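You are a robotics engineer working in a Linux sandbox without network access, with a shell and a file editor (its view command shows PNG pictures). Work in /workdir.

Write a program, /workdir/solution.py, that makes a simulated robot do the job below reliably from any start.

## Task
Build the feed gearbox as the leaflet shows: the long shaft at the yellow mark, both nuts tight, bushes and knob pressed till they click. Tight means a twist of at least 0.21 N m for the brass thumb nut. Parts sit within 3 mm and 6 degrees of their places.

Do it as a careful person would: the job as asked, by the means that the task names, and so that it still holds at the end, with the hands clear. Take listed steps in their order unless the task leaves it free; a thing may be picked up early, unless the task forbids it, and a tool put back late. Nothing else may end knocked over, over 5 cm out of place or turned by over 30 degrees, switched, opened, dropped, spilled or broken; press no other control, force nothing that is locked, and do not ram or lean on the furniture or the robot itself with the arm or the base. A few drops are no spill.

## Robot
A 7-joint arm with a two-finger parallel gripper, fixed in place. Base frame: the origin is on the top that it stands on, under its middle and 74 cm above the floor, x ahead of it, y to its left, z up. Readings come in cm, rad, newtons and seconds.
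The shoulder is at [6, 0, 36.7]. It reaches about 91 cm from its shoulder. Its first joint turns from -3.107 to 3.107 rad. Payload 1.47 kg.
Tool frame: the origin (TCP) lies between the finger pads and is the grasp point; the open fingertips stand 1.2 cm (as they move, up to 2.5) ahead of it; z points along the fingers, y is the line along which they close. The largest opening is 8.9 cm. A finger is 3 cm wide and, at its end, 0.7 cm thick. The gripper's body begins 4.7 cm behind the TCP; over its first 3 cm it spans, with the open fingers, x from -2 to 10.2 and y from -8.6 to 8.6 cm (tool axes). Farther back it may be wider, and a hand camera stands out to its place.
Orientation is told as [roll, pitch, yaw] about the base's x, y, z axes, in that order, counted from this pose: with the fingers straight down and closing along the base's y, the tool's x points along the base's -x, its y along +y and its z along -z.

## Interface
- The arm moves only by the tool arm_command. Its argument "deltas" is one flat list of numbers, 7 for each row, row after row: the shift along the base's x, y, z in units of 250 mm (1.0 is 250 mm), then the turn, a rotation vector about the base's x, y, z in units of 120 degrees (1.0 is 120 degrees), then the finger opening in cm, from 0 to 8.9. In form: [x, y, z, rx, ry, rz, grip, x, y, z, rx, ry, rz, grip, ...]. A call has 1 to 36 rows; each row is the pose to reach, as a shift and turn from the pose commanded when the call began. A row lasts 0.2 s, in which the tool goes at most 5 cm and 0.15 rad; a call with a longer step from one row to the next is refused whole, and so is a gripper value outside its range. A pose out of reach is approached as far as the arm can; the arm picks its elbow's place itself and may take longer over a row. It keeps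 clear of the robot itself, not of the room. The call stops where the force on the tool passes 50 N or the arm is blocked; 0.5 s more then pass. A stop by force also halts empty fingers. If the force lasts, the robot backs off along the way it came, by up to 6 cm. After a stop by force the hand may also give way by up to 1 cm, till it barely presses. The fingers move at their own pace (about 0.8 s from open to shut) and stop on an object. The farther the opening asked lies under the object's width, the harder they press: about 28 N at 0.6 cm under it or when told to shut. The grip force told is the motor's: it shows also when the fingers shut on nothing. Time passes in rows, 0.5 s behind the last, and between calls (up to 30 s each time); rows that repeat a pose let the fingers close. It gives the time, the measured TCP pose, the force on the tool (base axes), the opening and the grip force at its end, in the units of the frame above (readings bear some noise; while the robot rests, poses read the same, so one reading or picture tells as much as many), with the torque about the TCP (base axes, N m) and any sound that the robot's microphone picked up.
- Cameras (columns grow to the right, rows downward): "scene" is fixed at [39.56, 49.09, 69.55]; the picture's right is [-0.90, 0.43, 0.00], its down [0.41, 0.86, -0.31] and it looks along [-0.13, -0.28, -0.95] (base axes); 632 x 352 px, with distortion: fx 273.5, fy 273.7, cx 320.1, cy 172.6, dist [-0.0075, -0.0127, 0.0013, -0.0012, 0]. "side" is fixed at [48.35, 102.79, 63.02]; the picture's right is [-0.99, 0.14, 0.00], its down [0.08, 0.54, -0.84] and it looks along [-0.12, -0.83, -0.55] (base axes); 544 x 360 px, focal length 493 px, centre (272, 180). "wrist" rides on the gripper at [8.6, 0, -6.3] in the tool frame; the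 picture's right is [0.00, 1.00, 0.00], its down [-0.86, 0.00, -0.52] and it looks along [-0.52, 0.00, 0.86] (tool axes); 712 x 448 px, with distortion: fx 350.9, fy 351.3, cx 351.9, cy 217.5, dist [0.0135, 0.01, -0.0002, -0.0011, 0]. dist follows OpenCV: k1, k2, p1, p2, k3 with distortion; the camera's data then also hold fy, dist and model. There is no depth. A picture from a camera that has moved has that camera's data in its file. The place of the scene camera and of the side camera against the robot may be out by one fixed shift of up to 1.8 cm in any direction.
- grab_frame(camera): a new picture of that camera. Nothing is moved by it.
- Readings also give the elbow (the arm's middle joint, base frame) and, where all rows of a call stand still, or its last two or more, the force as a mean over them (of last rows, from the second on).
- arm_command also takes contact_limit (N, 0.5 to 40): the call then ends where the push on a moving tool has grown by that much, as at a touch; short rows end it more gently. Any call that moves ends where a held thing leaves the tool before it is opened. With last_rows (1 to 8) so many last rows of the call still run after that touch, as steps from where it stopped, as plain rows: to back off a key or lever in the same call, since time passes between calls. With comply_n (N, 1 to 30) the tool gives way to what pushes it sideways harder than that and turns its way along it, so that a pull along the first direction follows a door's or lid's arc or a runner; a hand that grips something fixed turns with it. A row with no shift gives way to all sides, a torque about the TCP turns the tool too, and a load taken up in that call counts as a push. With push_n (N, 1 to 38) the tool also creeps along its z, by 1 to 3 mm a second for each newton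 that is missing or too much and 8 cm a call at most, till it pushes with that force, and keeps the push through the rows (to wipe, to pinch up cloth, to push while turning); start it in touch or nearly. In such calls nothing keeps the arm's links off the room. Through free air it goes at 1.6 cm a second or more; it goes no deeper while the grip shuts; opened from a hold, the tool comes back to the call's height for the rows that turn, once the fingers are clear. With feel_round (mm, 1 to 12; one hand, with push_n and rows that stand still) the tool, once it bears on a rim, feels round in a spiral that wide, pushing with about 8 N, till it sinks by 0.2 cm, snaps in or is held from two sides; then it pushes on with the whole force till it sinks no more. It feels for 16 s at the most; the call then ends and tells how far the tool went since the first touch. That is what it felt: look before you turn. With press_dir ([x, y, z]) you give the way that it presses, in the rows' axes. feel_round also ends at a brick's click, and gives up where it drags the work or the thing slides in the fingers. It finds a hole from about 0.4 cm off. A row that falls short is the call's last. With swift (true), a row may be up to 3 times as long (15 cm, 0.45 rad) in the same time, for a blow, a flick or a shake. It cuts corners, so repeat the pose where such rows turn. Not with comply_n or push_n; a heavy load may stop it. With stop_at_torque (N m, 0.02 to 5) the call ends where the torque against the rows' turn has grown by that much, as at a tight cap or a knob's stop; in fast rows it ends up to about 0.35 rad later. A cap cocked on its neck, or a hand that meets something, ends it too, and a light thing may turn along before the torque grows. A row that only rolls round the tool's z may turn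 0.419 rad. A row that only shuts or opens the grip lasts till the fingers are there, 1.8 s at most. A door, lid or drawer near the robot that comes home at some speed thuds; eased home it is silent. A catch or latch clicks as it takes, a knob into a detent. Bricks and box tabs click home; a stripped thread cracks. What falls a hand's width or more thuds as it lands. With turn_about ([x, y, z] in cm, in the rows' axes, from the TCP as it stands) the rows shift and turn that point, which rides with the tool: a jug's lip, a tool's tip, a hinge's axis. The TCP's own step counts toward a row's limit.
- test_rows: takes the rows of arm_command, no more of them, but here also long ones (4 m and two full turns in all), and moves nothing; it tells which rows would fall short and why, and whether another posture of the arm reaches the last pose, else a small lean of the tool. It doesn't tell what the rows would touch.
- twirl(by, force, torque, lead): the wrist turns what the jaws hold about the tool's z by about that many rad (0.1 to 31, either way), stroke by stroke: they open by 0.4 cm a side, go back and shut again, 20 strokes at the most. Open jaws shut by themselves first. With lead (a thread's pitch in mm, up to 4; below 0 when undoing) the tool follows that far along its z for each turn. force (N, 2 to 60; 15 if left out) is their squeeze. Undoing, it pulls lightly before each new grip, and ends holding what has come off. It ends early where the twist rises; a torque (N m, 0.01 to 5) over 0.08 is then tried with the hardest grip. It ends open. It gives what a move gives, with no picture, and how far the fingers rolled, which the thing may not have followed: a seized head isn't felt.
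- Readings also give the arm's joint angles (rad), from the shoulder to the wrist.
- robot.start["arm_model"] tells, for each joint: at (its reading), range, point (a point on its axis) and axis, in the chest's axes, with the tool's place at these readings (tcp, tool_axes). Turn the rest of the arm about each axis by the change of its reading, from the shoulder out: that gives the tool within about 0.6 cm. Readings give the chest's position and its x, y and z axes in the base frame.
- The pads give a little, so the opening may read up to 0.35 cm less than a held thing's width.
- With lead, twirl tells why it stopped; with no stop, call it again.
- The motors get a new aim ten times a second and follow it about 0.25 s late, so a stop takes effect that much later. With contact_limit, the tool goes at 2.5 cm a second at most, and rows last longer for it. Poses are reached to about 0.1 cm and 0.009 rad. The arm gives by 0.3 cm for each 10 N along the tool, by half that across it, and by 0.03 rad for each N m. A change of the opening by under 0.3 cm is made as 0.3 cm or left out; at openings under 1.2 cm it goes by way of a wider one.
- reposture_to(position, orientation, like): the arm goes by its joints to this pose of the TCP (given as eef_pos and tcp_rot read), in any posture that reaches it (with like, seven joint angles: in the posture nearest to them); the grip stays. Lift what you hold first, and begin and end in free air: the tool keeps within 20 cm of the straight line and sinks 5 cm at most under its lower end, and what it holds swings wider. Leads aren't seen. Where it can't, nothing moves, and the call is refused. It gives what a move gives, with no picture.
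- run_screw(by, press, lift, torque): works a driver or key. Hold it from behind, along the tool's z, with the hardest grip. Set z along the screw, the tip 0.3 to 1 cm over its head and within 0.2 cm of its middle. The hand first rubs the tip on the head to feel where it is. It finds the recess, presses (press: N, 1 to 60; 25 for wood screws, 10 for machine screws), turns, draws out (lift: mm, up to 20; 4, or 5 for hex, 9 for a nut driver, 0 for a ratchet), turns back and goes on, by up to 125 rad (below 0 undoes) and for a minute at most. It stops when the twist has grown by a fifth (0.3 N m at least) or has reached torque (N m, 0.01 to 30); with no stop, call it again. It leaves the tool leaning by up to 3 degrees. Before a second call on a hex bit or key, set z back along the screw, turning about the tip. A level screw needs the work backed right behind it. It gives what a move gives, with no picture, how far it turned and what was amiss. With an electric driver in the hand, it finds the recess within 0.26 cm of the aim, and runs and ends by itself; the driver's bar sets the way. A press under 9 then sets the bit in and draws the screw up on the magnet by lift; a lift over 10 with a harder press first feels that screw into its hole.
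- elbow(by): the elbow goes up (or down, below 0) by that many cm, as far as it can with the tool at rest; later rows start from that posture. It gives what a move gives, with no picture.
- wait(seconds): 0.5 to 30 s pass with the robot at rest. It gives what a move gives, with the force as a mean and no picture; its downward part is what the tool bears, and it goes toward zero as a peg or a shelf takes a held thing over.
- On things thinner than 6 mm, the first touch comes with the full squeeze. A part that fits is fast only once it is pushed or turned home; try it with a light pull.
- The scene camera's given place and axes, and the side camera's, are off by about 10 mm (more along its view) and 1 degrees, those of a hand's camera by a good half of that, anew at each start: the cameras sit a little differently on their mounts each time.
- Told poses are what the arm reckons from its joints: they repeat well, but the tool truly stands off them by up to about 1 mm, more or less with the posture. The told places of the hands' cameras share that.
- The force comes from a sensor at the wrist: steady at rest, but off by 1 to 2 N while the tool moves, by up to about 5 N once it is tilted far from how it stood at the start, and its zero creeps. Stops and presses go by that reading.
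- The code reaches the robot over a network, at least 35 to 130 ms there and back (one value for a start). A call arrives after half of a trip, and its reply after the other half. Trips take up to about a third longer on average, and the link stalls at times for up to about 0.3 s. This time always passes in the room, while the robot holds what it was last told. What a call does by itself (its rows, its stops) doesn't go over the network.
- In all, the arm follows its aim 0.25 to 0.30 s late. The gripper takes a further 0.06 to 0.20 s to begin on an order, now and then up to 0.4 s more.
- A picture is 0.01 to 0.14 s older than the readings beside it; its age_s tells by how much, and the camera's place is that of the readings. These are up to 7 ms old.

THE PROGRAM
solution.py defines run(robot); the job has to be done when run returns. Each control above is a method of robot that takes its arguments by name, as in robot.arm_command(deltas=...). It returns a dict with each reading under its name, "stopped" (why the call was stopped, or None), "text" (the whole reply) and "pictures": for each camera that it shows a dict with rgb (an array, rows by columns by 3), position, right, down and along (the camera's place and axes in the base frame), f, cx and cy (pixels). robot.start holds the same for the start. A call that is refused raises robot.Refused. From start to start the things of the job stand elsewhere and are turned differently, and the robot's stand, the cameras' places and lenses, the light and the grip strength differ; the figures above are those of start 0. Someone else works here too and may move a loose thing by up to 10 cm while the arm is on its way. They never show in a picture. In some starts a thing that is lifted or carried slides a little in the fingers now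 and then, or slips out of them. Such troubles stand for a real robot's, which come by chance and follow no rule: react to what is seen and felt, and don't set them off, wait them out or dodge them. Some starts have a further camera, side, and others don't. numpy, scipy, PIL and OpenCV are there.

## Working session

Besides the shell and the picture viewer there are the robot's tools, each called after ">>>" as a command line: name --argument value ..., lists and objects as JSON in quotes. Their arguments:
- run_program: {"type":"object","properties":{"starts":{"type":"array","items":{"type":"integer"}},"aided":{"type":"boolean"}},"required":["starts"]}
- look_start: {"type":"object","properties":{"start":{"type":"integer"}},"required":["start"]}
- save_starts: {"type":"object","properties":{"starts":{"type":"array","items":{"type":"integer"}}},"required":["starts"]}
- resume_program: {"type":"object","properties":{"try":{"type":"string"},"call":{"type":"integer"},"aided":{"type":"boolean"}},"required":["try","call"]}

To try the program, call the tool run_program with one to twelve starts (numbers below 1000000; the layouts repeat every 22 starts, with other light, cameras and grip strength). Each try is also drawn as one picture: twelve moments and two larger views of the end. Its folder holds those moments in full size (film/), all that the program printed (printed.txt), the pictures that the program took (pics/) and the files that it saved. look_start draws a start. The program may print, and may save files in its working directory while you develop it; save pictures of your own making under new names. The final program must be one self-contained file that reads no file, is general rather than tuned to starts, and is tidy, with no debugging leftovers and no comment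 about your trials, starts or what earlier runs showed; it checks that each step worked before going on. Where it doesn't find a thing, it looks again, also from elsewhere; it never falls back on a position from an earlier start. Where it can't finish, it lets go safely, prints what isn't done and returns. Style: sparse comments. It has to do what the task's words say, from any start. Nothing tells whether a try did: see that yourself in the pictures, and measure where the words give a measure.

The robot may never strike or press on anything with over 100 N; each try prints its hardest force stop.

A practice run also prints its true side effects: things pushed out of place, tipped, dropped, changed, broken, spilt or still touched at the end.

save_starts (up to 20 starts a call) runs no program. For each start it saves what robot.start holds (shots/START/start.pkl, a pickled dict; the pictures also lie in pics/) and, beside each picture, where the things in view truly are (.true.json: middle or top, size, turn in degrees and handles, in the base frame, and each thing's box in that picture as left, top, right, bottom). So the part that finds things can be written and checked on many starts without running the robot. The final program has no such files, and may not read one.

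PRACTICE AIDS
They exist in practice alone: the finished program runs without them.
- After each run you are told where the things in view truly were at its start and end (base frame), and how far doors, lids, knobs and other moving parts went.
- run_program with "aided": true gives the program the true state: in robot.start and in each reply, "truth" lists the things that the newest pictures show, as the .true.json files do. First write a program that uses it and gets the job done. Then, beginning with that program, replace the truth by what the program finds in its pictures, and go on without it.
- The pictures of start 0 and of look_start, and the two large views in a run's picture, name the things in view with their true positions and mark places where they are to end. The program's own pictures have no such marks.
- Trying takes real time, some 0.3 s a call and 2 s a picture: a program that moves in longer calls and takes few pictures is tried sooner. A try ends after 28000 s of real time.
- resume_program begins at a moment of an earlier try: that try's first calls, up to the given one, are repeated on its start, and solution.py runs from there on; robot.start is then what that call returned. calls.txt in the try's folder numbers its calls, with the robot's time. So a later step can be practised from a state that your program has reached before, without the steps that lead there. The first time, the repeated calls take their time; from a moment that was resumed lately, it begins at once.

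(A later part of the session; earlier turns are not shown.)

```bash
cd /workdir && wc -l src/*.py dev/tail.py && cat dev/build.sh && cat src/a_base.py src/b_view.py
```

```text
  102 src/a_base.py
  193 src/b_view.py
  313 src/c_parts.py
  199 src/d_bench.py
  117 src/e_arm.py
  275 src/f_hand.py
  226 src/g_job.py
   87 dev/tail.py
 1512 total
#!/bin/bash
# build.sh LAST [RUN FIRST]
cd /workdir; cat src/*.py > solution.py; echo "LAST=$1; RESUME='$2'; FIRST=${3:-0}" >> solution.py; cat dev/tail.py >> solution.py
python -m pyflakes solution.py 2>/dev/null; [ -n "$2" ] && grep "==== step $3 " runs/$2/log.txt; true
"""Builds the feed gearbox. Lengths are in cm, angles in rad, forces in N."""
import heapq
import math
from collections import Counter, namedtuple
from dataclasses import dataclass
from functools import cached_property, lru_cache, partial
from itertools import combinations, product

import cv2
import numpy as np
from scipy import ndimage
from scipy.optimize import least_squares, minimize
from scipy.spatial.distance import cdist
from scipy.spatial.transform import Rotation


class Trouble(Exception):
    """A step went wrong in a way that a fresh look and another try may mend."""


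PI = math.pi
DEG = PI / 180
UP = np.array([0.0, 0.0, 1.0])
TOOL_DOWN = np.diag([-1.0, 1.0, -1.0])
CAMERA_IN_TOOL = np.array([8.6, 0.0, -6.3])
SHOULDER = np.array([6.0, 0.0, 36.7])

# The housing's own axes: x along the bores towards the yellow mark, z up from the bench.
PLATE_Z, PLATE_X, PLATE_Y = 2.6, 10.0, 3.2
BORE_RADIUS = 0.965
A, B, C = 4.0, 0.0, -4.0
STUDS = (8.5, -8.5)


def rot(vector):
    return Rotation.from_rotvec(vector).as_matrix()


def rotvec(matrix):
    return Rotation.from_matrix(matrix).as_rotvec()


def yawed(angle):
    c, s = math.cos(angle), math.sin(angle)
    return np.array([[c, -s, 0], [s, c, 0], [0, 0, 1.0]])


def tool_axes(heading, tilt=0.0):
    """The camera lies behind the heading; a positive tilt points the fingers to its side."""
    c, s = math.cos(tilt), math.sin(tilt)
    return yawed(heading) @ np.array([[c, 0, s], [0, 1, 0], [-s, 0, c]]) @ TOOL_DOWN


def wrap(angle, period=2 * PI):
    return (angle + period / 2) % period - period / 2


def azimuth(p):
    return math.atan2(p[1] - SHOULDER[1], p[0] - SHOULDER[0])


def norm(v):
    return np.linalg.norm(v, axis=-1)


def circle(count):
    a = np.arange(count) * 2 * PI / count
    return np.c_[np.cos(a), np.sin(a), 0 * a]


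class Pose(namedtuple('Pose', 'p R')):
    def __call__(self, *local):
        return np.asarray(local[0] if len(local) == 1 else local, float) @ self.R.T + self.p

    def __matmul__(self, other):
        return Pose(self(other.p), self.R @ other.R)

    def local(self, points):
        return (np.asarray(points, float) - self.p) @ self.R

    def inverse(self):
        return Pose(-self.p @ self.R, self.R.T)

    def moved(self, shift):
        return Pose(self.p + shift, self.R)

    def at_height(self, z):
        return Pose(np.r_[self.p[:2], z], self.R)

    @property
    def lean(self):
        return math.acos(min(1, abs(self.R[2, 2])))

    @property
    def yaw(self):
        return math.atan2(-self.R[0, 1], self.R[1, 1])


def upright(x, y, z=0.0, yaw=0.0):
    return Pose(np.array([x, y, z], float), yawed(yaw))


# Colours as (red - green, green - blue) over the brightest channel.
MAT, GREY, BRASS, WOOD, COPPER, RUST, RED, BLUE = range(8)
CHROMA = {MAT: [(-0.18, 0.18), (-0.11, 0.14)], GREY: [(0.055, 0.09), (-0.02, 0.0)],
          BRASS: [(0.145, 0.37), (0.02, 0.45), (0.03, 0.3)], WOOD: [(0.19, 0.26)],
          COPPER: [(0.3, 0.3), (0.3, 0.44)], RUST: [(0.47, 0.155), (0.32, 0.09)],
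          RED: [(0.72, 0.05), (0.56, 0.03)], BLUE: [(-0.35, -0.38), (-0.08, -0.17)]}


def fingertip(opening):
    """How far the fingertips stand ahead of the TCP."""
    return math.sqrt(5.5 ** 2 - (opening / 2 - 0.9035) ** 2) - 2.954


class View:
    """A picture of the hand camera; `mount` corrects the camera's told place and axes."""

    def __init__(self, picture, tool, opening, mount):
        self.rgb = picture['rgb'].astype(np.float32)
        u, _, vt = np.linalg.svd(np.array([picture[k] for k in ('right', 'down', 'along')], float).T)
        self.told = Pose(np.array(picture['position'], float), u @ vt)
        self.focal = np.array([picture['f'], picture.get('fy', picture['f'])])
        self.centre = np.array([picture['cx'], picture['cy']])
        self.dist = np.array(picture.get('dist', [0.0] * 5), float)
        self.tool, self.opening = tool, opening
        self.correct(mount)

    def correct(self, mount):
        self.camera = self.told @ Pose(mount[:3], rot(mount[3:6]))

    def project(self, points):
        q = self.camera.local(points)
        depth = np.maximum(q[..., 2], 1e-3)
        x, y = np.clip(q[..., 0] / depth, -1.6, 1.6), np.clip(q[..., 1] / depth, -1.6, 1.6)
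        k1, k2, p1, p2, k3 = self.dist
        r = x * x + y * y
        gain = 1 + r * (k1 + r * (k2 + r * k3))
        return np.stack([x * gain + 2 * p1 * x * y + p2 * (r + 2 * x * x),
                         y * gain + p1 * (r + 2 * y * y) + 2 * p2 * x * y], -1) * self.focal + self.centre

    def rays(self, pixels):
        matrix = np.array([[self.focal[0], 0, self.centre[0]], [0, self.focal[1], self.centre[1]], [0, 0, 1]])
        xy = cv2.undistortPoints(np.array(pixels, float).reshape(-1, 1, 2), matrix, self.dist)[:, 0]
        return np.c_[xy, np.ones(len(xy))] @ self.camera.R.T

    def on_level(self, pixels, z):
        rays = self.rays(pixels)
        return self.camera.p + rays * ((z - self.camera.p[2]) / np.minimum(rays[:, 2], -1e-3))[:, None]

    def sample(self, image, pixels):
        flat = pixels.reshape(-1, 2).astype(np.float32)
        flat = np.pad(flat, ((0, -len(flat) % 256), (0, 0))).reshape(-1, 256, 2)
        values = cv2.remap(image, flat, None, cv2.INTER_LINEAR)
        return values.reshape(-1, *image.shape[2:])[:pixels[..., 0].size].reshape(pixels.shape[:-1] + image.shape[2:])

    def inside(self, pixels, margin=3):
        height, width = self.rgb.shape[:2]
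        return ((pixels > margin) & (pixels < [width - 1 - margin, height - 1 - margin])).all(-1)

    def sees(self, points):
        """Which points are in the picture and not behind a finger."""
        eye, target = self.tool.local(self.camera.p), self.tool.local(points)
        free = self.inside(self.project(points))
        for x in (1.7, 0, -1.7):
            share = (x - eye[0]) / np.minimum(target[..., 0] - eye[0], -1e-3)
            side = abs(eye[1] + share * (target[..., 1] - eye[1])) - self.opening / 2
            depth = fingertip(self.opening) - eye[2] - share * (target[..., 2] - eye[2])
            thickness = np.interp(depth, [0, 1, 4, 6], [1.1, 1.6, 2.4, 6])
            free &= ~((share < 1) & (depth > -0.2) & (side > -0.15) & (side < thickness))
        return free

    def chroma(self, blur):
        rgb = cv2.GaussianBlur(self.rgb, (0, 0), blur)
        top = rgb.max(2) + 10
        return (rgb[..., 0] - rgb[..., 1]) / top, (rgb[..., 1] - rgb[..., 2]) / top, top

    @cached_property
    def colours(self):
        """Each pixel's share in each colour class."""
        a, b, top = self.chroma(0.6)
        far = np.dstack([np.min([np.hypot(a - u, b - v) for u, v in CHROMA[c]], 0) for c in sorted(CHROMA)])
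        shares = np.exp((far.min(2, keepdims=True) - far) / 0.03)
        shares /= shares.sum(2, keepdims=True)
        glare = (top > 250) & (b > 0.12)
        shares[glare] = [0.5 * (c in (BRASS, COPPER)) for c in sorted(CHROMA)]
        light = np.clip((top / cv2.dilate(top, np.ones((9, 9))) - 0.45) / 0.25, 0, 1)[..., None]
        metal = shares[..., [BRASS, WOOD, COPPER]]
        shares[..., [BRASS, WOOD, COPPER]] = metal * light
        shares[..., GREY] += (metal * (1 - light)).sum(2)
        height, width = top.shape
        pixels = np.mgrid[2:width:4, 2:height:4].T
        free = self.sees((self.camera.p + 50 * self.rays(pixels)).reshape(*pixels.shape[:2], 3))
        return (shares * cv2.resize(np.float32(free), (width, height))[..., None]).astype(np.float32)

    @cached_property
    def slopes(self):
        level = cv2.GaussianBlur(np.sqrt(self.rgb + 10), (0, 0), 0.8)
        return [cv2.Sobel(level, cv2.CV_32F, *order, scale=1 / 8) for order in ((1, 0), (0, 1))]

    def changes(self, before):
        """Which pixels show something new, compared with an earlier view from the same place, and which can tell."""
        height, width = self.rgb.shape[:2]
        pixels = before.project(self.on_level(np.mgrid[:width, :height].T, 1.0)).reshape(height, width, 2)
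        now, then = np.dstack(self.chroma(1)[:2]), before.sample(np.dstack(before.chroma(1)[:2]), pixels)
        excess = norm(now - np.clip(now, cv2.erode(then, None), cv2.dilate(then, None)))
        seen = before.sample(before.colours.sum(2), pixels) * self.colours.sum(2) > 0.99
        return np.clip(excess / 0.04 - 0.5, 0, 1) * (1 - self.colours[..., MAT]), np.float32(seen)

    def normals(self, points, tangents, outward):
        pixels = self.project(points)
        along = self.project(points + 0.01 * tangents) - pixels
        across = np.c_[along[:, 1], -along[:, 0]] / np.maximum(norm(along), 1e-9)[:, None]
        side = ((self.project(points + 0.01 * outward) - pixels) * across).sum(1)
        return pixels, across * np.where(side < 0, -1, 1)[:, None]


def peak(profiles, steps):
    """Where each row peaks, between its samples."""
    k = profiles[:, 1:-1].argmax(1) + 1
    a, b, c = (profiles[np.arange(len(k)), k + i] for i in (-1, 0, 1))
    shift = np.clip(0.5 * (a - c) / np.minimum(a - 2 * b + c, -1e-6), -1, 1)
    return steps[k] + (steps[1] - steps[0]) * shift, b


def blobs(mask, least):
    count, labels, stats, _ = cv2.connectedComponentsWithStats(mask.astype(np.uint8))
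    return [np.argwhere(labels == i)[:, ::-1].astype(float) for i in range(1, count) if stats[i, 4] >= least]


def oblong(points):
    """The middle, the direction of the long side and both sides of the smallest enclosing rectangle."""
    middle, (a, b), angle = cv2.minAreaRect(points[:, :2].astype(np.float32))
    return np.array(middle, float), angle * DEG + (PI / 2 if b > a else 0), max(a, b), min(a, b)


def find_housing(view):
    r, g, b = cv2.GaussianBlur(view.rgb, (0, 0), 0.8).transpose(2, 0, 1)
    red = (r > 1.14 * g + 4) & (r > b + 10) & (g - b < 0.6 * (r - g))
    yellow = (g > 1.25 * b + 10) & (r > g) & (g > 0.65 * r)
    for blob in blobs(ndimage.binary_opening(red), 600):
        middle, yaw, length, width = oblong(view.on_level(blob, PLATE_Z))
        if abs(length / (2 * PLATE_X) - 1) > 0.12 or abs(width / (2 * PLATE_Y) - 1) > 0.15:
            continue
        patch = np.stack(np.meshgrid(np.linspace(5.2, 7.2, 21), np.linspace(-2.8, 2.8, 57), PLATE_Z), -1)
        poses = [upright(*middle, 0, yaw + turn) for turn in (0, PI)]
        marks = [view.sample(yellow.astype(np.float32), view.project(pose(patch))).sum() for pose in poses]
        if max(marks) > 15 + 2 * min(marks):
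            return poses[int(np.argmax(marks))]
    return None


def plate_edges():
    points, outward = [], []
    for x in (A, B, C):
        points.append(circle(24) * BORE_RADIUS + [x, 0, PLATE_Z])
        outward.append(-circle(24))
    for side in (-1, 1):
        points += [[(x, side * PLATE_Y, PLATE_Z) for x in np.linspace(-8.8, 8.8, 30)],
                   [(side * PLATE_X, y, PLATE_Z) for y in np.linspace(-2.1, 2.1, 12)]]
        outward += [[(0, side, 0)] * 30, [(side, 0, 0)] * 12]
    return np.vstack(points), np.vstack(outward)


def measure_plate(view, housing, reach):
    """Finds the red-to-blue edges near where they should be."""
    points, outward = plate_edges()
    outward = outward @ housing.R.T
    pixels, across = view.normals(housing(points), np.cross(UP, outward), outward)
    steps = np.arange(-reach - 1.5, reach + 1.51, 0.25)
    profiles = view.sample(view.rgb[..., 0] - view.rgb[..., 2], pixels[:, None] + across[:, None] * steps[:, None])
    shift, strength = peak(-ndimage.gaussian_filter1d(profiles, 3, axis=1, order=1), steps)
    good = (profiles[:, 0] > 15) & (profiles.min(1) < -8) & (abs(shift) < reach) & view.inside(pixels, 6)
    return points[good], (pixels + across * shift[:, None])[good], across[good]


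def calibrate(views, guesses):
    """Fits the camera's mount and the housing's pose to the plate's edges in several views."""
    x = np.r_[np.zeros(6), np.mean([g.p[:2] for g in guesses], 0), guesses[0].yaw]
    for reach in (6, 4, 2.5, 2):
        edges = [measure_plate(view, guess, reach) for view, guess in zip(views, guesses)]

        def misfit(x):
            housing, out = upright(x[6], x[7], 0, x[8]), [x[:3] / 3, x[3:6] / 0.05]
            for view, (points, pixels, across) in zip(views, edges):
                view.correct(x)
                out.append(((view.project(housing(points)) - pixels) * across).sum(1))
            return np.concatenate(out)

        x = least_squares(misfit, x, x_scale='jac').x if reach == 6 else x
        x = least_squares(misfit, x, loss='soft_l1', f_scale=0.3, x_scale='jac').x
        guesses = [upright(x[6], x[7], 0, x[8])] * len(views)
    return x[:6], guesses[0], float(np.median(abs(misfit(x))))
```

```bash
cd /workdir && cat src/c_parts.py
```

```text
@dataclass(eq=False)
class Kind:
    """A part as rings (radius, from, to) stacked on its axis, or as a bar (half length, half width, height)."""
    name: str
    colour: int
    rings: tuple = ()
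    bore: float = 0.0
    teeth: int = 0
    bar: tuple = ()
    holes: tuple = ()

    @property
    def height(self):
        return self.bar[2] if self.bar else max(ring[2] for ring in self.rings)

    @property
    def widest(self):
        return max(self.rings)

    @property
    def middle(self):
        return UP * self.height / 2

    @property
    def radius(self):
        """Of the sphere round the part."""
        return math.hypot(self.bar[0] if self.bar else self.widest[0], self.height / 2)

    @property
    def reversible(self):
        return bool(self.bar or self.teeth) or len(self.rings) == 1

    def solids(self, pose):
        if self.bar:
            return [solid(pose, *self.bar[:2], 0, 0, self.height)]
        return [solid(pose, 0, 0, radius, low, high) for radius, low, high in self.rings]

    @cached_property
    def outline(self):
        """Edge points and their tangents."""
        loops = []
        if self.bar:
            x, y, z = self.bar
            corner = 1.2 if self.colour == BLUE else 0.1
            a = np.linspace(0, PI / 2, 5)
            loops.append(np.vstack([(np.c_[np.cos(a), np.sin(a), 0 * a] * corner) @ yawed(i * PI / 2).T
                                    + [u * (x - corner), v * (y - corner), z]
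                                    for i, (u, v) in enumerate([(1, 1), (-1, 1), (-1, -1), (1, -1)])]))
            loops += [circle(16) * radius + [at, 0, z] for at, radius in self.holes]
        elif self.teeth:
            tip, _, top = self.widest
            flank = np.array([(tip - 0.55, 0.14, top), (tip - 0.3, 0.16, top), (tip, 0.06, top)])
            tooth = np.vstack([flank * [1, -1, 1], flank[::-1]])
            loops.append(np.vstack([tooth @ yawed(2 * PI * i / self.teeth).T for i in range(self.teeth)]))
            loops.append(circle(24) * 1.1 + [0, 0, self.height])
            loops += [circle(6) @ yawed(PI / 6).T * self.bore / math.cos(PI / 6) + [0, 0, self.height - 0.1]]
        else:
            loops += [circle(40) * radius + [0, 0, z] for radius, low, high in self.rings for z in (low, high)]
            loops += [circle(24) * self.bore + [0, 0, z] for z in (0, self.height) if self.bore]
        points, tangents = [], []
        for loop in loops:
            for a, b in zip(loop, np.roll(loop, -1, 0)):
                count = max(1, round(norm(b - a) / (0.35 if self.bar else 0.18)))
                points += [a + (b - a) * (i + 0.5) / count for i in range(count)]
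                tangents += [(b - a) / norm(b - a)] * count
        return np.array(points), np.array(tangents)

    def edges(self, pose, view):
        """The edge points that the view shows, and their tangents, in the part's axes."""
        (points, tangents), eye = self.outline, pose.local(view.camera.p)
        if self.bar or self.teeth:
            points = points if eye[2] > 0 else points * [1, 1, -1] + 2 * self.middle
        else:
            for radius, low, high in self.rings:
                spread = math.acos(min(1, radius / max(norm(eye[:2]), 1e-6)))
                for a in math.atan2(eye[1], eye[0]) + np.array([-spread, spread]) if spread > 0.8 else []:
                    side = [(radius * math.cos(a), radius * math.sin(a), z) for z in np.arange(low + 0.1, high, 0.18)]
                    points, tangents = np.vstack([points, side]), np.vstack([tangents, [UP] * len(side)])
            rays = (eye - points) / norm(eye - points)[:, None]
            path = points[:, None] + rays[:, None] * np.arange(0.1, 4, 0.1)[:, None]
            far, z = norm(path[..., :2]), path[..., 2]
            hidden = np.any([(far < radius - 0.02) & (z > low + 0.01) & (z < high - 0.01)
                             for radius, low, high in self.rings], axis=(0, 2))
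            points, tangents = points[~hidden], tangents[~hidden]
        seen = view.sees(pose(points))
        return points[seen], tangents[seen]


BUSH = Kind('bush', COPPER, ((0.76, 0, 1.67), (1.19, 1.67, 2.27)), 0.51)
WASHER = Kind('washer', COPPER, ((1.2, 0.04, 0.4),), 0.52)
SPACER = Kind('spacer', BRASS, ((1.0, 0.03, 1.58),), 0.68)
NUT = Kind('thumb nut', BRASS, ((0.8, 0, 0.4), (1.38, 0.4, 1.4)), 0.44)
KNOB = Kind('knob', RED, ((1.04, 0, 1.37), (1.48, 1.37, 2.5)))
SMALL_GEAR = Kind('small gear', GREY, ((1.72, 0.2, 1.4), (1.1, 0, 1.6)), 0.58, 12)
LARGE_GEAR = Kind('large gear', GREY, ((2.7, 0.2, 1.4), (1.1, 0, 1.6)), 0.58, 20)
SHORT_SHAFT = Kind('short shaft', GREY, ((0.48, 0.08, 2.28), (0.59, 2.28, 5.32), (0.39, 5.32, 6.55), (0.24, 6.55, 6.9)))
LONG_SHAFT = Kind('long shaft', GREY, ((0.48, 0.08, 2.28), (0.59, 2.28, 5.32), (0.39, 5.32, 8.65), (0.24, 8.65, 9.0)))
BRIDGE = Kind('bridge', BLUE, bar=(9.97, 1.48, 0.97), holes=((A, 0.48), (B, 0.48), (C, 0.48), (8.5, 0.44), (-8.5, 0.44)))
RACK = Kind('shaft rack', WOOD, bar=(7.14, 1.8, 2.2))
STRIP = Kind('washer strip', WOOD, bar=(8.3, 2.8, 0.9))


def edge_score(kind, poses, views):
    """How well the pictures' edges bear the part out at each of some nearby poses, from 0 to 1."""
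    middle = poses[len(poses) // 2]
    places, turns = np.array([pose.p for pose in poses]), np.array([pose.R.T for pose in poses])
    total, count = np.zeros(len(poses)), 0
    for view in views:
        points, tangents = kind.edges(middle, view)
        if len(points):
            pixels = view.project(points @ turns + places[:, None])
            along = view.project((points + 0.02 * tangents) @ turns + places[:, None]) - pixels
            along /= np.maximum(norm(along), 1e-9)[..., None]
            du, dv = (view.sample(slope, pixels) for slope in view.slopes)
            across = norm(du * along[..., 1:] - dv * along[..., :1]) - norm(du * along[..., :1] + dv * along[..., 1:])
            total += (np.maximum(across, 0) / (abs(across) + 0.35)).sum(1)
            count += len(points)
    return total / max(count, len(kind.outline[0]) / 4)


def fit(kind, pose, views, moves):
    """Searches the moves (shift, turn about the part's middle, first step as a share) for the best edges."""
    moves = [(np.asarray(shift, float), np.asarray(turn, float), share) for shift, turn, share in moves]
    shifts, turns = (np.array([move[i] for move in moves]) for i in (0, 1))
    steps, middle = np.array([move[2] for move in moves]), kind.middle
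    axes = [np.linspace(-1, 1, 2 * round(1 / step) + 1) for step in steps]
    for _ in range(5):
        grid = np.stack(np.meshgrid(*axes, indexing='ij'), -1).reshape(-1, len(moves))
        poses = [Pose(pose(middle) + shift - R @ middle, R)
                 for shift, R in zip(grid @ shifts, rot(grid @ turns) @ pose.R)]
        scores = edge_score(kind, poses, views)
        pose, steps = poses[int(scores.argmax())], steps / 2
        axes = [np.array([-step, 0, step]) for step in steps]
    return pose, float(scores.max())


def slide(direction, reach, step=0.08):
    return np.asarray(direction) * reach, np.zeros(3), step / reach


def spin(axis, reach, step):
    return np.zeros(3), np.asarray(axis) * reach, step / reach


def fit_standing(kind, pose, views, reach):
    moves = [slide([1, 0, 0], reach), slide([0, 1, 0], reach)]
    if kind.bar:
        moves.append(spin(UP, 2 * DEG, 0.7 * DEG))
    elif kind.teeth:
        moves.append(spin(UP, PI / kind.teeth, PI / kind.teeth / 4))
    return fit(kind, pose, views, moves)


def fit_held(kind, hold, view, reach):
    """Between the pads a part can only slide along them and swivel about the line they close on."""
    pose, across = view.tool @ hold, view.tool.R[:, 1]
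    sight = pose(kind.middle) - view.camera.p
    sideways = np.cross(across, sight) / norm(np.cross(across, sight))
    swivel = 0.3 if kind.bar or kind.height > 5 else 1
    pose, score = fit(kind, pose, [view], [
        slide(sideways, reach, 0.05), slide(np.cross(sideways, across), reach, 0.15), slide(across, 0.05, 0.05),
        spin(across, reach * 30 * DEG, 3 * DEG * swivel)])
    return view.tool.inverse() @ pose, score


def face_flat(gear, pose, view):
    """The gear's pose turned by whole teeth, so that a flat of its bore faces along x."""
    x, y = np.mgrid[-1:1.01:0.025, -1:1.01:0.025]
    face = view.sample(np.sqrt(view.rgb.mean(2) + 10), view.project(pose(np.dstack([x, y, 0 * x + gear.height]))))
    along_x, along_y = np.gradient(ndimage.gaussian_filter(face, 2))
    slope = (along_x + 1j * along_y)[abs(np.hypot(x, y) - 0.6) < 0.28]
    flat = np.angle((abs(slope) ** 2 * np.exp(6j * np.angle(slope))).sum()) / 6
    turns = np.arange(gear.teeth // 2) * 2 * PI / gear.teeth
    return pose @ upright(0, 0, 0, turns[abs(wrap(turns - flat, PI / 3)).argmin()])


def attitudes(kind):
    """Turns that sample the ways in which a part can come to lie."""
    step = 0.5 / kind.radius
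    if kind.bar:
        leans = [(0, 0), (0, 0.08), (0, -0.08), (0.35, 0), (-0.35, 0), (PI / 2, 0)]
        return [yawed(yaw) @ rot([*lean, 0]) for yaw in np.arange(0, PI, step) for lean in leans]
    top = PI / 2 if kind.reversible else PI
    leans = np.linspace(0, top, 1 + round(top / step)) if kind.radius < 3.4 else np.array([0, 65, 78, 90, 102, 115]) * DEG
    return [yawed(yaw) @ rot([0, lean, 0]) for lean in leans
            for yaw in np.linspace(0, 2 * PI, max(1, round(2 * PI * math.sin(lean) / step)), endpoint=False)]


class Matcher:
    """Slides a part's colour and edges over a view, to score many places of its middle at once."""

    def __init__(self, kind, view, spot, places):
        self.kind, self.view, self.middle = kind, view, view.project(spot)
        self.scale = 7 * norm(view.camera.p - spot) / view.focal[0]
        self.half = int(8.5 * kind.radius) + 4
        self.places = (view.project(places) - self.middle) * self.scale
        spare = int(abs(self.places).max()) + 2
        self.places += spare
        slope = view.slopes[0] + 1j * view.slopes[1]
        edges = (slope ** 2).sum(2) / (norm(abs(slope)) + 0.35) ** 2
        own = view.colours[..., kind.colour] + 0.3 * (1 - view.colours.sum(2))
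        if kind.colour in (BRASS, COPPER):
            own += 0.5 * view.colours[..., BRASS + COPPER - kind.colour]
        image = cv2.GaussianBlur(np.float32(np.dstack([own, edges.real, edges.imag])), (0, 0), 0.6 / self.scale)
        side = np.arange(-spare - self.half, spare + self.half + 1) / self.scale
        self.window = view.sample(image, self.middle + np.dstack(np.meshgrid(side, side)))

    def pixels(self, points):
        return np.clip(np.int32((self.view.project(points) - self.middle) * self.scale + self.half + 0.5), 0, 2 * self.half)

    def scores(self, pose):
        mask = np.zeros((2 * self.half + 1,) * 2, np.float32)
        for shape in self.kind.solids(pose):
            cv2.fillConvexPoly(mask, cv2.convexHull(self.pixels(corners(shape, -0.05))), 1)
        halo, edges = cv2.dilate(mask, None, iterations=2) - mask, np.zeros(mask.shape, complex)
        points, tangents = self.kind.edges(pose, self.view)
        along = (self.view.project(pose(points + 0.02 * tangents)) - self.view.project(pose(points))) @ [1, 1j]
        np.add.at(edges, tuple(self.pixels(pose(points)).T[::-1]), -np.exp(2j * np.angle(along)) * 2 / (len(points) + 10))
        template = np.float32(np.dstack([mask / mask.sum() - halo / halo.sum(), edges.real, edges.imag]))
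        return self.view.sample(cv2.matchTemplate(self.window, template, cv2.TM_CCORR), self.places)


def recognise(kind, spot, places, views):
    """The pose, in any attitude and with its middle near one of the places, that the views bear out best."""
    matchers, rough = [Matcher(kind, view, spot, places) for view in views], []
    for R in attitudes(kind):
        pose = Pose(spot - R @ kind.middle, R)
        lowest = min(corners(shape, 0)[:, 2].min() for shape in kind.solids(pose)) + places[:, 2] - spot[2]
        scores = np.mean([matcher.scores(pose) for matcher in matchers], 0) * (lowest > -0.25)
        rough.append((scores.max(), pose.moved(places[scores.argmax()] - spot)))
    fine, tried = [], []
    for likeness, pose in sorted(rough, key=lambda entry: -entry[0]):
        if len(tried) < 6 and all(pose.R[:, 2] @ other.R[:, 2] < 0.9 for other in tried):
            tried.append(pose)
            pose, score = refine(kind, pose, views)
            fine.append((score + 0.5 * likeness, pose, score, likeness))
    return max(fine, key=lambda entry: entry[0])


def refine(kind, pose, views):
    turn = 0.2 / kind.radius
    moves = [slide(axis, 0.12, 0.12) for axis in np.eye(3)] + [spin(axis, turn, turn) for axis in pose.R.T[:2]]
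    if kind.teeth:
        pose = fit(kind, pose, views, [spin(pose.R[:, 2], PI / kind.teeth, PI / kind.teeth / 4)])[0]
    if kind.teeth or kind.bar:
        moves.append(spin(pose.R[:, 2], turn / 2, turn / 2))
    return fit(kind, pose, views, moves)


class Plan:
    """The bench from above, as the views' colours at some heights."""
    STEP = 0.125

    def __init__(self, views, pose, half_x, half_y):
        self.views, self.levels = views, {}
        x, y = np.meshgrid(np.arange(-half_x, half_x, self.STEP), np.arange(-half_y, half_y, self.STEP))
        self.points = pose(np.dstack([x, y, 0 * x]))

    def level(self, z):
        if z not in self.levels:
            points = self.points + z * UP
            total = np.zeros(points.shape[:2] + (len(CHROMA),), np.float32)
            for view in self.views:
                weight = (view.camera.p[2] / norm(view.camera.p - points)) ** 8
                total += view.sample(view.colours, view.project(points)) * np.float32(weight[..., None])
            self.levels[z] = total / (total.sum(2, keepdims=True) + 1e-9)
        return self.levels[z]

    def ring(self, image, inner, outer):
        n = int(outer / self.STEP) + 1
        far = np.hypot(*np.mgrid[-n:n + 1, -n:n + 1]) * self.STEP
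        kernel = ((far >= inner) & (far <= outer)).astype(np.float32)
        return cv2.filter2D(image, -1, kernel / kernel.sum())

    def round_parts(self, kind):
        radius, _, top = kind.widest
        level = self.level(2.3 if top > 2 else 1.5)
        own = level[..., kind.colour]
        solid = radius - (0.6 if kind.teeth else 0.08)
        score = self.ring(own, kind.bore + 0.08, solid) - self.ring(own, radius + 0.15, radius + 0.5)
        if kind.teeth:
            score -= abs(self.ring(own, radius - 0.4, radius) - 0.55) * 0.7
        elif kind.bore:
            score -= 0.6 * self.ring(own, 0, kind.bore - 0.15)
        score *= np.minimum(self.ring(level[..., MAT], radius + 0.3, radius + 1.2) / 0.25, 1)
        peaks = (score > 0.25) & (score == ndimage.maximum_filter(score, 17))
        return [(float(value), upright(*point[:2])) for value, point in zip(score[peaks], self.points[peaks])]

    def bars(self, kind):
        x, y, top = kind.bar
        level = self.level(2.3 if top > 2 else 1.0)
        own = level[..., WOOD] + level[..., COPPER] if kind.colour == WOOD else level[..., BLUE]
        own, mat = (cv2.resize(image, None, fx=0.5, fy=0.5, interpolation=cv2.INTER_AREA)
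                    for image in (own, level[..., MAT]))
        n = int((x + 1.5) / self.STEP / 2)
        v, u = np.mgrid[-n:n + 1, -n:n + 1] * self.STEP * 2
        best = (0.0, None)
        across = self.points[0, 1] - self.points[0, 0]
        for angle in np.arange(0, PI, 3 * DEG):
            c, s = math.cos(angle), math.sin(angle)
            out = np.maximum(abs(u * c + v * s) - x, abs(v * c - u * s) - y)
            inner, outer = (np.float32(mask) / mask.sum() for mask in (out < 0, (out > 0.2) & (out < 1)))
            score = cv2.filter2D(own, -1, inner - outer) * np.minimum(cv2.filter2D(mat, -1, outer) / 0.3, 1)
            _, value, _, (i, j) = cv2.minMaxLoc(score)
            if value > best[0]:
                place = self.points[2 * j:2 * j + 2, 2 * i:2 * i + 2].mean((0, 1))
                best = value, upright(*place[:2], 0, angle + math.atan2(across[1], across[0]))
        return [best] if best[0] > 0.45 else []

    def find(self, kind):
        return sorted(self.bars(kind) if kind.bar else self.round_parts(kind), key=lambda found: -found[0])
```

```bash
cd /workdir && cat src/d_bench.py
```

```text
@dataclass(eq=False)
class Part:
    kind: Kind
    pose: Pose
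    fitted: bool = False
    home: 'Part' = None
    failed: tuple = ()

    def solids(self):
        return self.kind.solids(self.pose)


def solid(pose, half_x, half_y, radius, low, high):
    """A box with rounded uprights; with no half sides, a cylinder."""
    return Pose(pose(0, 0, (low + high) / 2), pose.R), np.array([half_x, half_y, (high - low) / 2]), radius


def outside(local, half, radius):
    out = abs(local) - half
    side = norm(np.maximum(out[..., :2], 0)) + np.minimum(out[..., :2].max(-1), 0) - radius
    return np.hypot(np.maximum(side, 0), np.maximum(out[..., 2], 0)) + np.minimum(np.maximum(side, out[..., 2]), 0)


def distance(points, shape):
    return outside(shape[0].local(points), *shape[1:])


def corners(shape, margin):
    pose, half, radius = shape
    ring = circle(16) @ yawed(PI / 16).T
    ring = ring * (radius + margin) + np.sign(ring) * half
    return pose(np.vstack([ring - UP * half, ring + UP * (half + margin)]))


ORIGIN = upright(0, 0)
POLE = solid(upright(-10, 18), 0, 0, 3.5, 10, 150)
STAND = [solid(upright(0, 4.5), 14.2, 18, 0, 6, 10.5), solid(ORIGIN, 0, 0, 11.8, 0, 6),
         solid(upright(*SHOULDER[:2]), 0, 0, 7, 10, 44), POLE]


def housing_solids(pose):
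    return [solid(pose, 11.7, 3.6, 0.5, 0, 0.9), solid(pose, 9.4, 2.7, 0.9, 0, PLATE_Z)] + [
        solid(pose @ upright(x, 0), 0, 0, radius, 0, top) for x in STUDS for radius, top in ((1.0, 7.05), (0.4, 8.7))]


def leaning_board(views, rim, facing):
    """The foot, the length and the lean of a printed board, such as the leaflet, among a footprint's rim points."""
    best = []
    for yaw in np.arange(0, 2 * PI, DEG):
        depth = (rim - facing) @ yawed(yaw)[:, 1]
        for level in np.arange(max(depth.min(), 0), min(depth.min() + 3, depth.max()), 0.5):
            near = abs(depth - level) < 0.6
            if near.sum() > len(best):
                best, foot = rim[near], upright(*rim[near].mean(0)[:2], 0, yaw)
    if len(best) < 20:
        return None
    ends = np.percentile(foot.local(best)[:, 0], [0, 100])
    x, up = np.meshgrid(np.arange(ends[0] + 1, ends[1] - 1, 0.25), np.arange(1, 16, 0.25))
    shades = [cv2.GaussianBlur(view.rgb[..., 0], (0, 0), 2.5) for view in views]

    def unlikeness(lean, shift=0.0, turn=0.0):
        face = (foot @ upright(0, shift, 0, turn))(np.dstack([x, up * math.sin(lean), up * math.cos(lean)]))
        looks = [(view.sample(shade, view.project(face)), view.sees(face)) for view, shade in zip(views, shades)]
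        return -np.mean([np.corrcoef(a[s & t], b[s & t])[0, 1] for (a, s), (b, t) in combinations(looks, 2)
                         if (s & t).mean() > 0.12] or 0)

    first = np.array([min(np.arange(4, 50, 3) * DEG, key=unlikeness), 0, 0])
    simplex = first + np.diag([0.05, -0.5, 0.02, 0])[:, :3]
    best = minimize(lambda x: unlikeness(*x), first, method='Nelder-Mead',
                    options=dict(initial_simplex=simplex, maxfev=60))
    lean, shift, turn = best.x
    return (foot @ upright(0, shift, 0, turn), ends, lean) if best.fun < -0.6 and lean > 0.1 else None


class Bench:
    """What stands where: the housing, the parts, and the heights of all other things."""
    HALF = (50, 36)

    def __init__(self, housing):
        self.housing, self.parts, self.fixtures = housing, [], []
        x, y = np.mgrid[-self.HALF[0]:self.HALF[0] + 1, -self.HALF[1]:self.HALF[1] + 1]
        self.cells = housing(np.dstack([x, y, 0 * x]))
        self.mat = np.zeros(x.shape, bool)
        self.set_heights(np.zeros(x.shape))

    def set_heights(self, heights):
        self.heights = heights
        taken = np.arange(45) < heights[..., None]
        self.room = ndimage.distance_transform_edt(~taken) - 0.8 if taken.any() else np.full(taken.shape, 99.0)

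    def solids(self, but=None):
        return STAND + housing_solids(self.housing) + [
            shape for part in self.parts + self.fixtures if part is not but for shape in part.solids()]

    def carve(self, views):
        """Space is free where some view sees the mat, or a known thing, through it."""
        voxels = self.cells[:, :, None] + UP * (np.arange(32)[:, None] + 0.5)
        free, seen = np.zeros(voxels.shape[:3], bool), np.zeros(self.mat.shape, bool)
        for view in views:
            clear = np.uint8(view.colours[..., MAT] > 0.5) * 255
            self.mat |= view.sample(clear, view.project(self.cells)) > 200
            for shape in self.solids()[len(STAND):]:
                cv2.fillConvexPoly(clear, cv2.convexHull(np.int32(view.project(corners(shape, 0.5)))), 255)
            free |= view.sample(clear, view.project(voxels)) > 200
            seen |= view.sample(view.colours, view.project(self.cells)).sum(2) > 0.99
        top, square = np.zeros(self.mat.shape, np.uint8), np.ones((3, 3))
        self.mat = ndimage.binary_opening(self.mat, square)
        cv2.fillConvexPoly(top, cv2.convexHull(np.int32(np.argwhere(self.mat)[:, ::-1])), 1)
        self.top = ndimage.distance_transform_edt(top)
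        taken = seen & ~free[..., 0] & (self.top > 1) & (distance(self.cells + 8 * UP, STAND[0]) > 1.5)
        heights = np.cumprod(~free, 2).sum(2) * ndimage.binary_opening(taken, square)
        labels, count = ndimage.label(heights > 0)
        for own in (labels == i for i in range(1, count + 1)):
            rim = self.cells[own & ~ndimage.binary_erosion(own) & ndimage.binary_dilation(self.mat, iterations=2)]
            board = leaning_board(views, rim, self.housing.p) if len(rim) > 30 else None
            if board:
                foot, ends, lean = board
                x, y, _ = foot.local(self.cells).transpose(2, 0, 1)
                under = own & (x > ends[0] - 4) & (x < ends[1] + 4)
                heights = np.where(under, np.minimum(heights, np.maximum(y / math.tan(lean), 1)), heights)
        self.set_heights(heights)

    def lookup(self, grid, points, order=1):
        index = self.housing.local(points) + [*self.HALF, -0.5]
        return ndimage.map_coordinates(grid, np.moveaxis(index, -1, 0)[:grid.ndim], order=order, mode='nearest')

    def gauge(self, but=None, enough=2.0):
        """A function that tells how far some points stay from everything but one part."""
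        middles, axes, halves, radii = map(np.array, zip(*[(*pose, *size) for pose, *size in self.solids(but)]))

        def clearance(points):
            i, j = np.nonzero(cdist(points, middles) < norm(halves) + radii + enough)
            gaps = outside(np.einsum('nk,nkl->nl', points[i] - middles[j], axes[j]), halves[j], radii[j])
            return min(gaps.min(initial=enough), self.lookup(self.room, points).min())

        return clearance

    def ground(self, points):
        """The height of what something dropped at these points would land on."""
        heights = np.zeros(points.shape[:-1])
        for shape in self.solids():
            top, under = corners(shape, 0)[:, 2].max(), distance(points * [1, 1, 0] + shape[0].p * UP, shape) < 0
            heights[under] = np.maximum(heights[under], top * (top < 9))
        return heights

    def new_things(self, pairs):
        """The outlines of things that have come to lie somewhere, from pairs of a later and an earlier view."""
        grid = self.housing(np.mgrid[-50:50:0.25, -34:30:0.25, 0:1].reshape(3, 400, -1).T)
        grid[..., 2] = self.ground(grid) + 0.6
        votes, voters = np.zeros((2, *grid.shape[:2]))
        for view, before in pairs:
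            new, seen = view.changes(before)
            for shape in (shape for part in self.parts for shape in part.solids()):
                cv2.fillConvexPoly(seen, cv2.convexHull(np.int32(view.project(corners(shape, 0.1)))), 0)
            pixels = view.project(grid)
            votes += view.sample(new * seen, pixels)
            voters += view.sample(seen, pixels)
        share = votes / (voters + 0.5) * (self.lookup(self.room, grid) > -0.5)
        labels, count = ndimage.label(ndimage.binary_closing(ndimage.binary_opening(share > 0.4), iterations=2))
        return [grid[own] for own in sorted((labels == i + 1 for i in range(count)), key=lambda own: -share[own].sum())]

    def open_spots(self, part):
        """Places on the mat with room for a part and the hand, the best first."""
        room = np.min([distance(self.cells, shape) for shape in self.solids(part)], 0)
        room = np.minimum(np.minimum(room, self.top), self.lookup(self.room, self.cells) - 3)
        far = norm(self.cells[..., :2] - SHOULDER[:2])
        cost = -np.minimum(room, 6) + 0.08 * norm(self.cells - self.housing.p) + 0.3 * np.maximum(abs(far - 45) - 12, 0)
        for _ in range(6):
            spot = self.cells.reshape(-1, 3)[cost.argmin()]
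            cost[norm(self.cells - spot) < 6] = math.inf
            yield spot

    def locate(self, part, view, reach):
        """Corrects a part's pose from a close view. A shaft is found by its rack."""
        seen = part.home if part.kind.height > 5 else part
        pose, score = fit_standing(seen.kind, seen.pose, [view], reach)
        note('locate', seen.kind.name, pose.p - seen.pose.p, wrap(pose.yaw - seen.pose.yaw) / DEG, score)
        if score < (0.33 if seen.kind.teeth else 0.42):
            raise Trouble(f'the {part.kind.name} is not where it was')
        shift = pose @ seen.pose.inverse()
        for other in [seen] + [other for other in self.parts if other.home is seen and not other.fitted]:
            other.pose = shift @ other.pose

    def take_stock(self, views, kinds):
        """Finds the parts that stand on the mat. Returns them, the surest first."""
        plan, found = Plan(views, self.housing @ upright(3, 0), 45, 30), []
        for kind in kinds:
            for colour, pose in plan.find(kind)[:6]:
                near = sorted((v for v in views if v.sees(pose.p)), key=lambda v: norm(v.camera.p - pose.p))[:3]
                pose, edges = fit_standing(kind, pose, near, 0.32)
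                found.append((colour * edges / (0.6 if kind.teeth else 1), Part(kind, pose)))
        parts = []
        for score, part in sorted(found, key=lambda entry: -entry[0]):
            taken = housing_solids(self.housing) + [shape for other in self.fixtures + parts for shape in other.solids()]
            if score > 0.32 and all(distance(part.pose(0, 0, 0.5), shape) > 0.5 for shape in taken):
                parts.append(part)
        return parts
```

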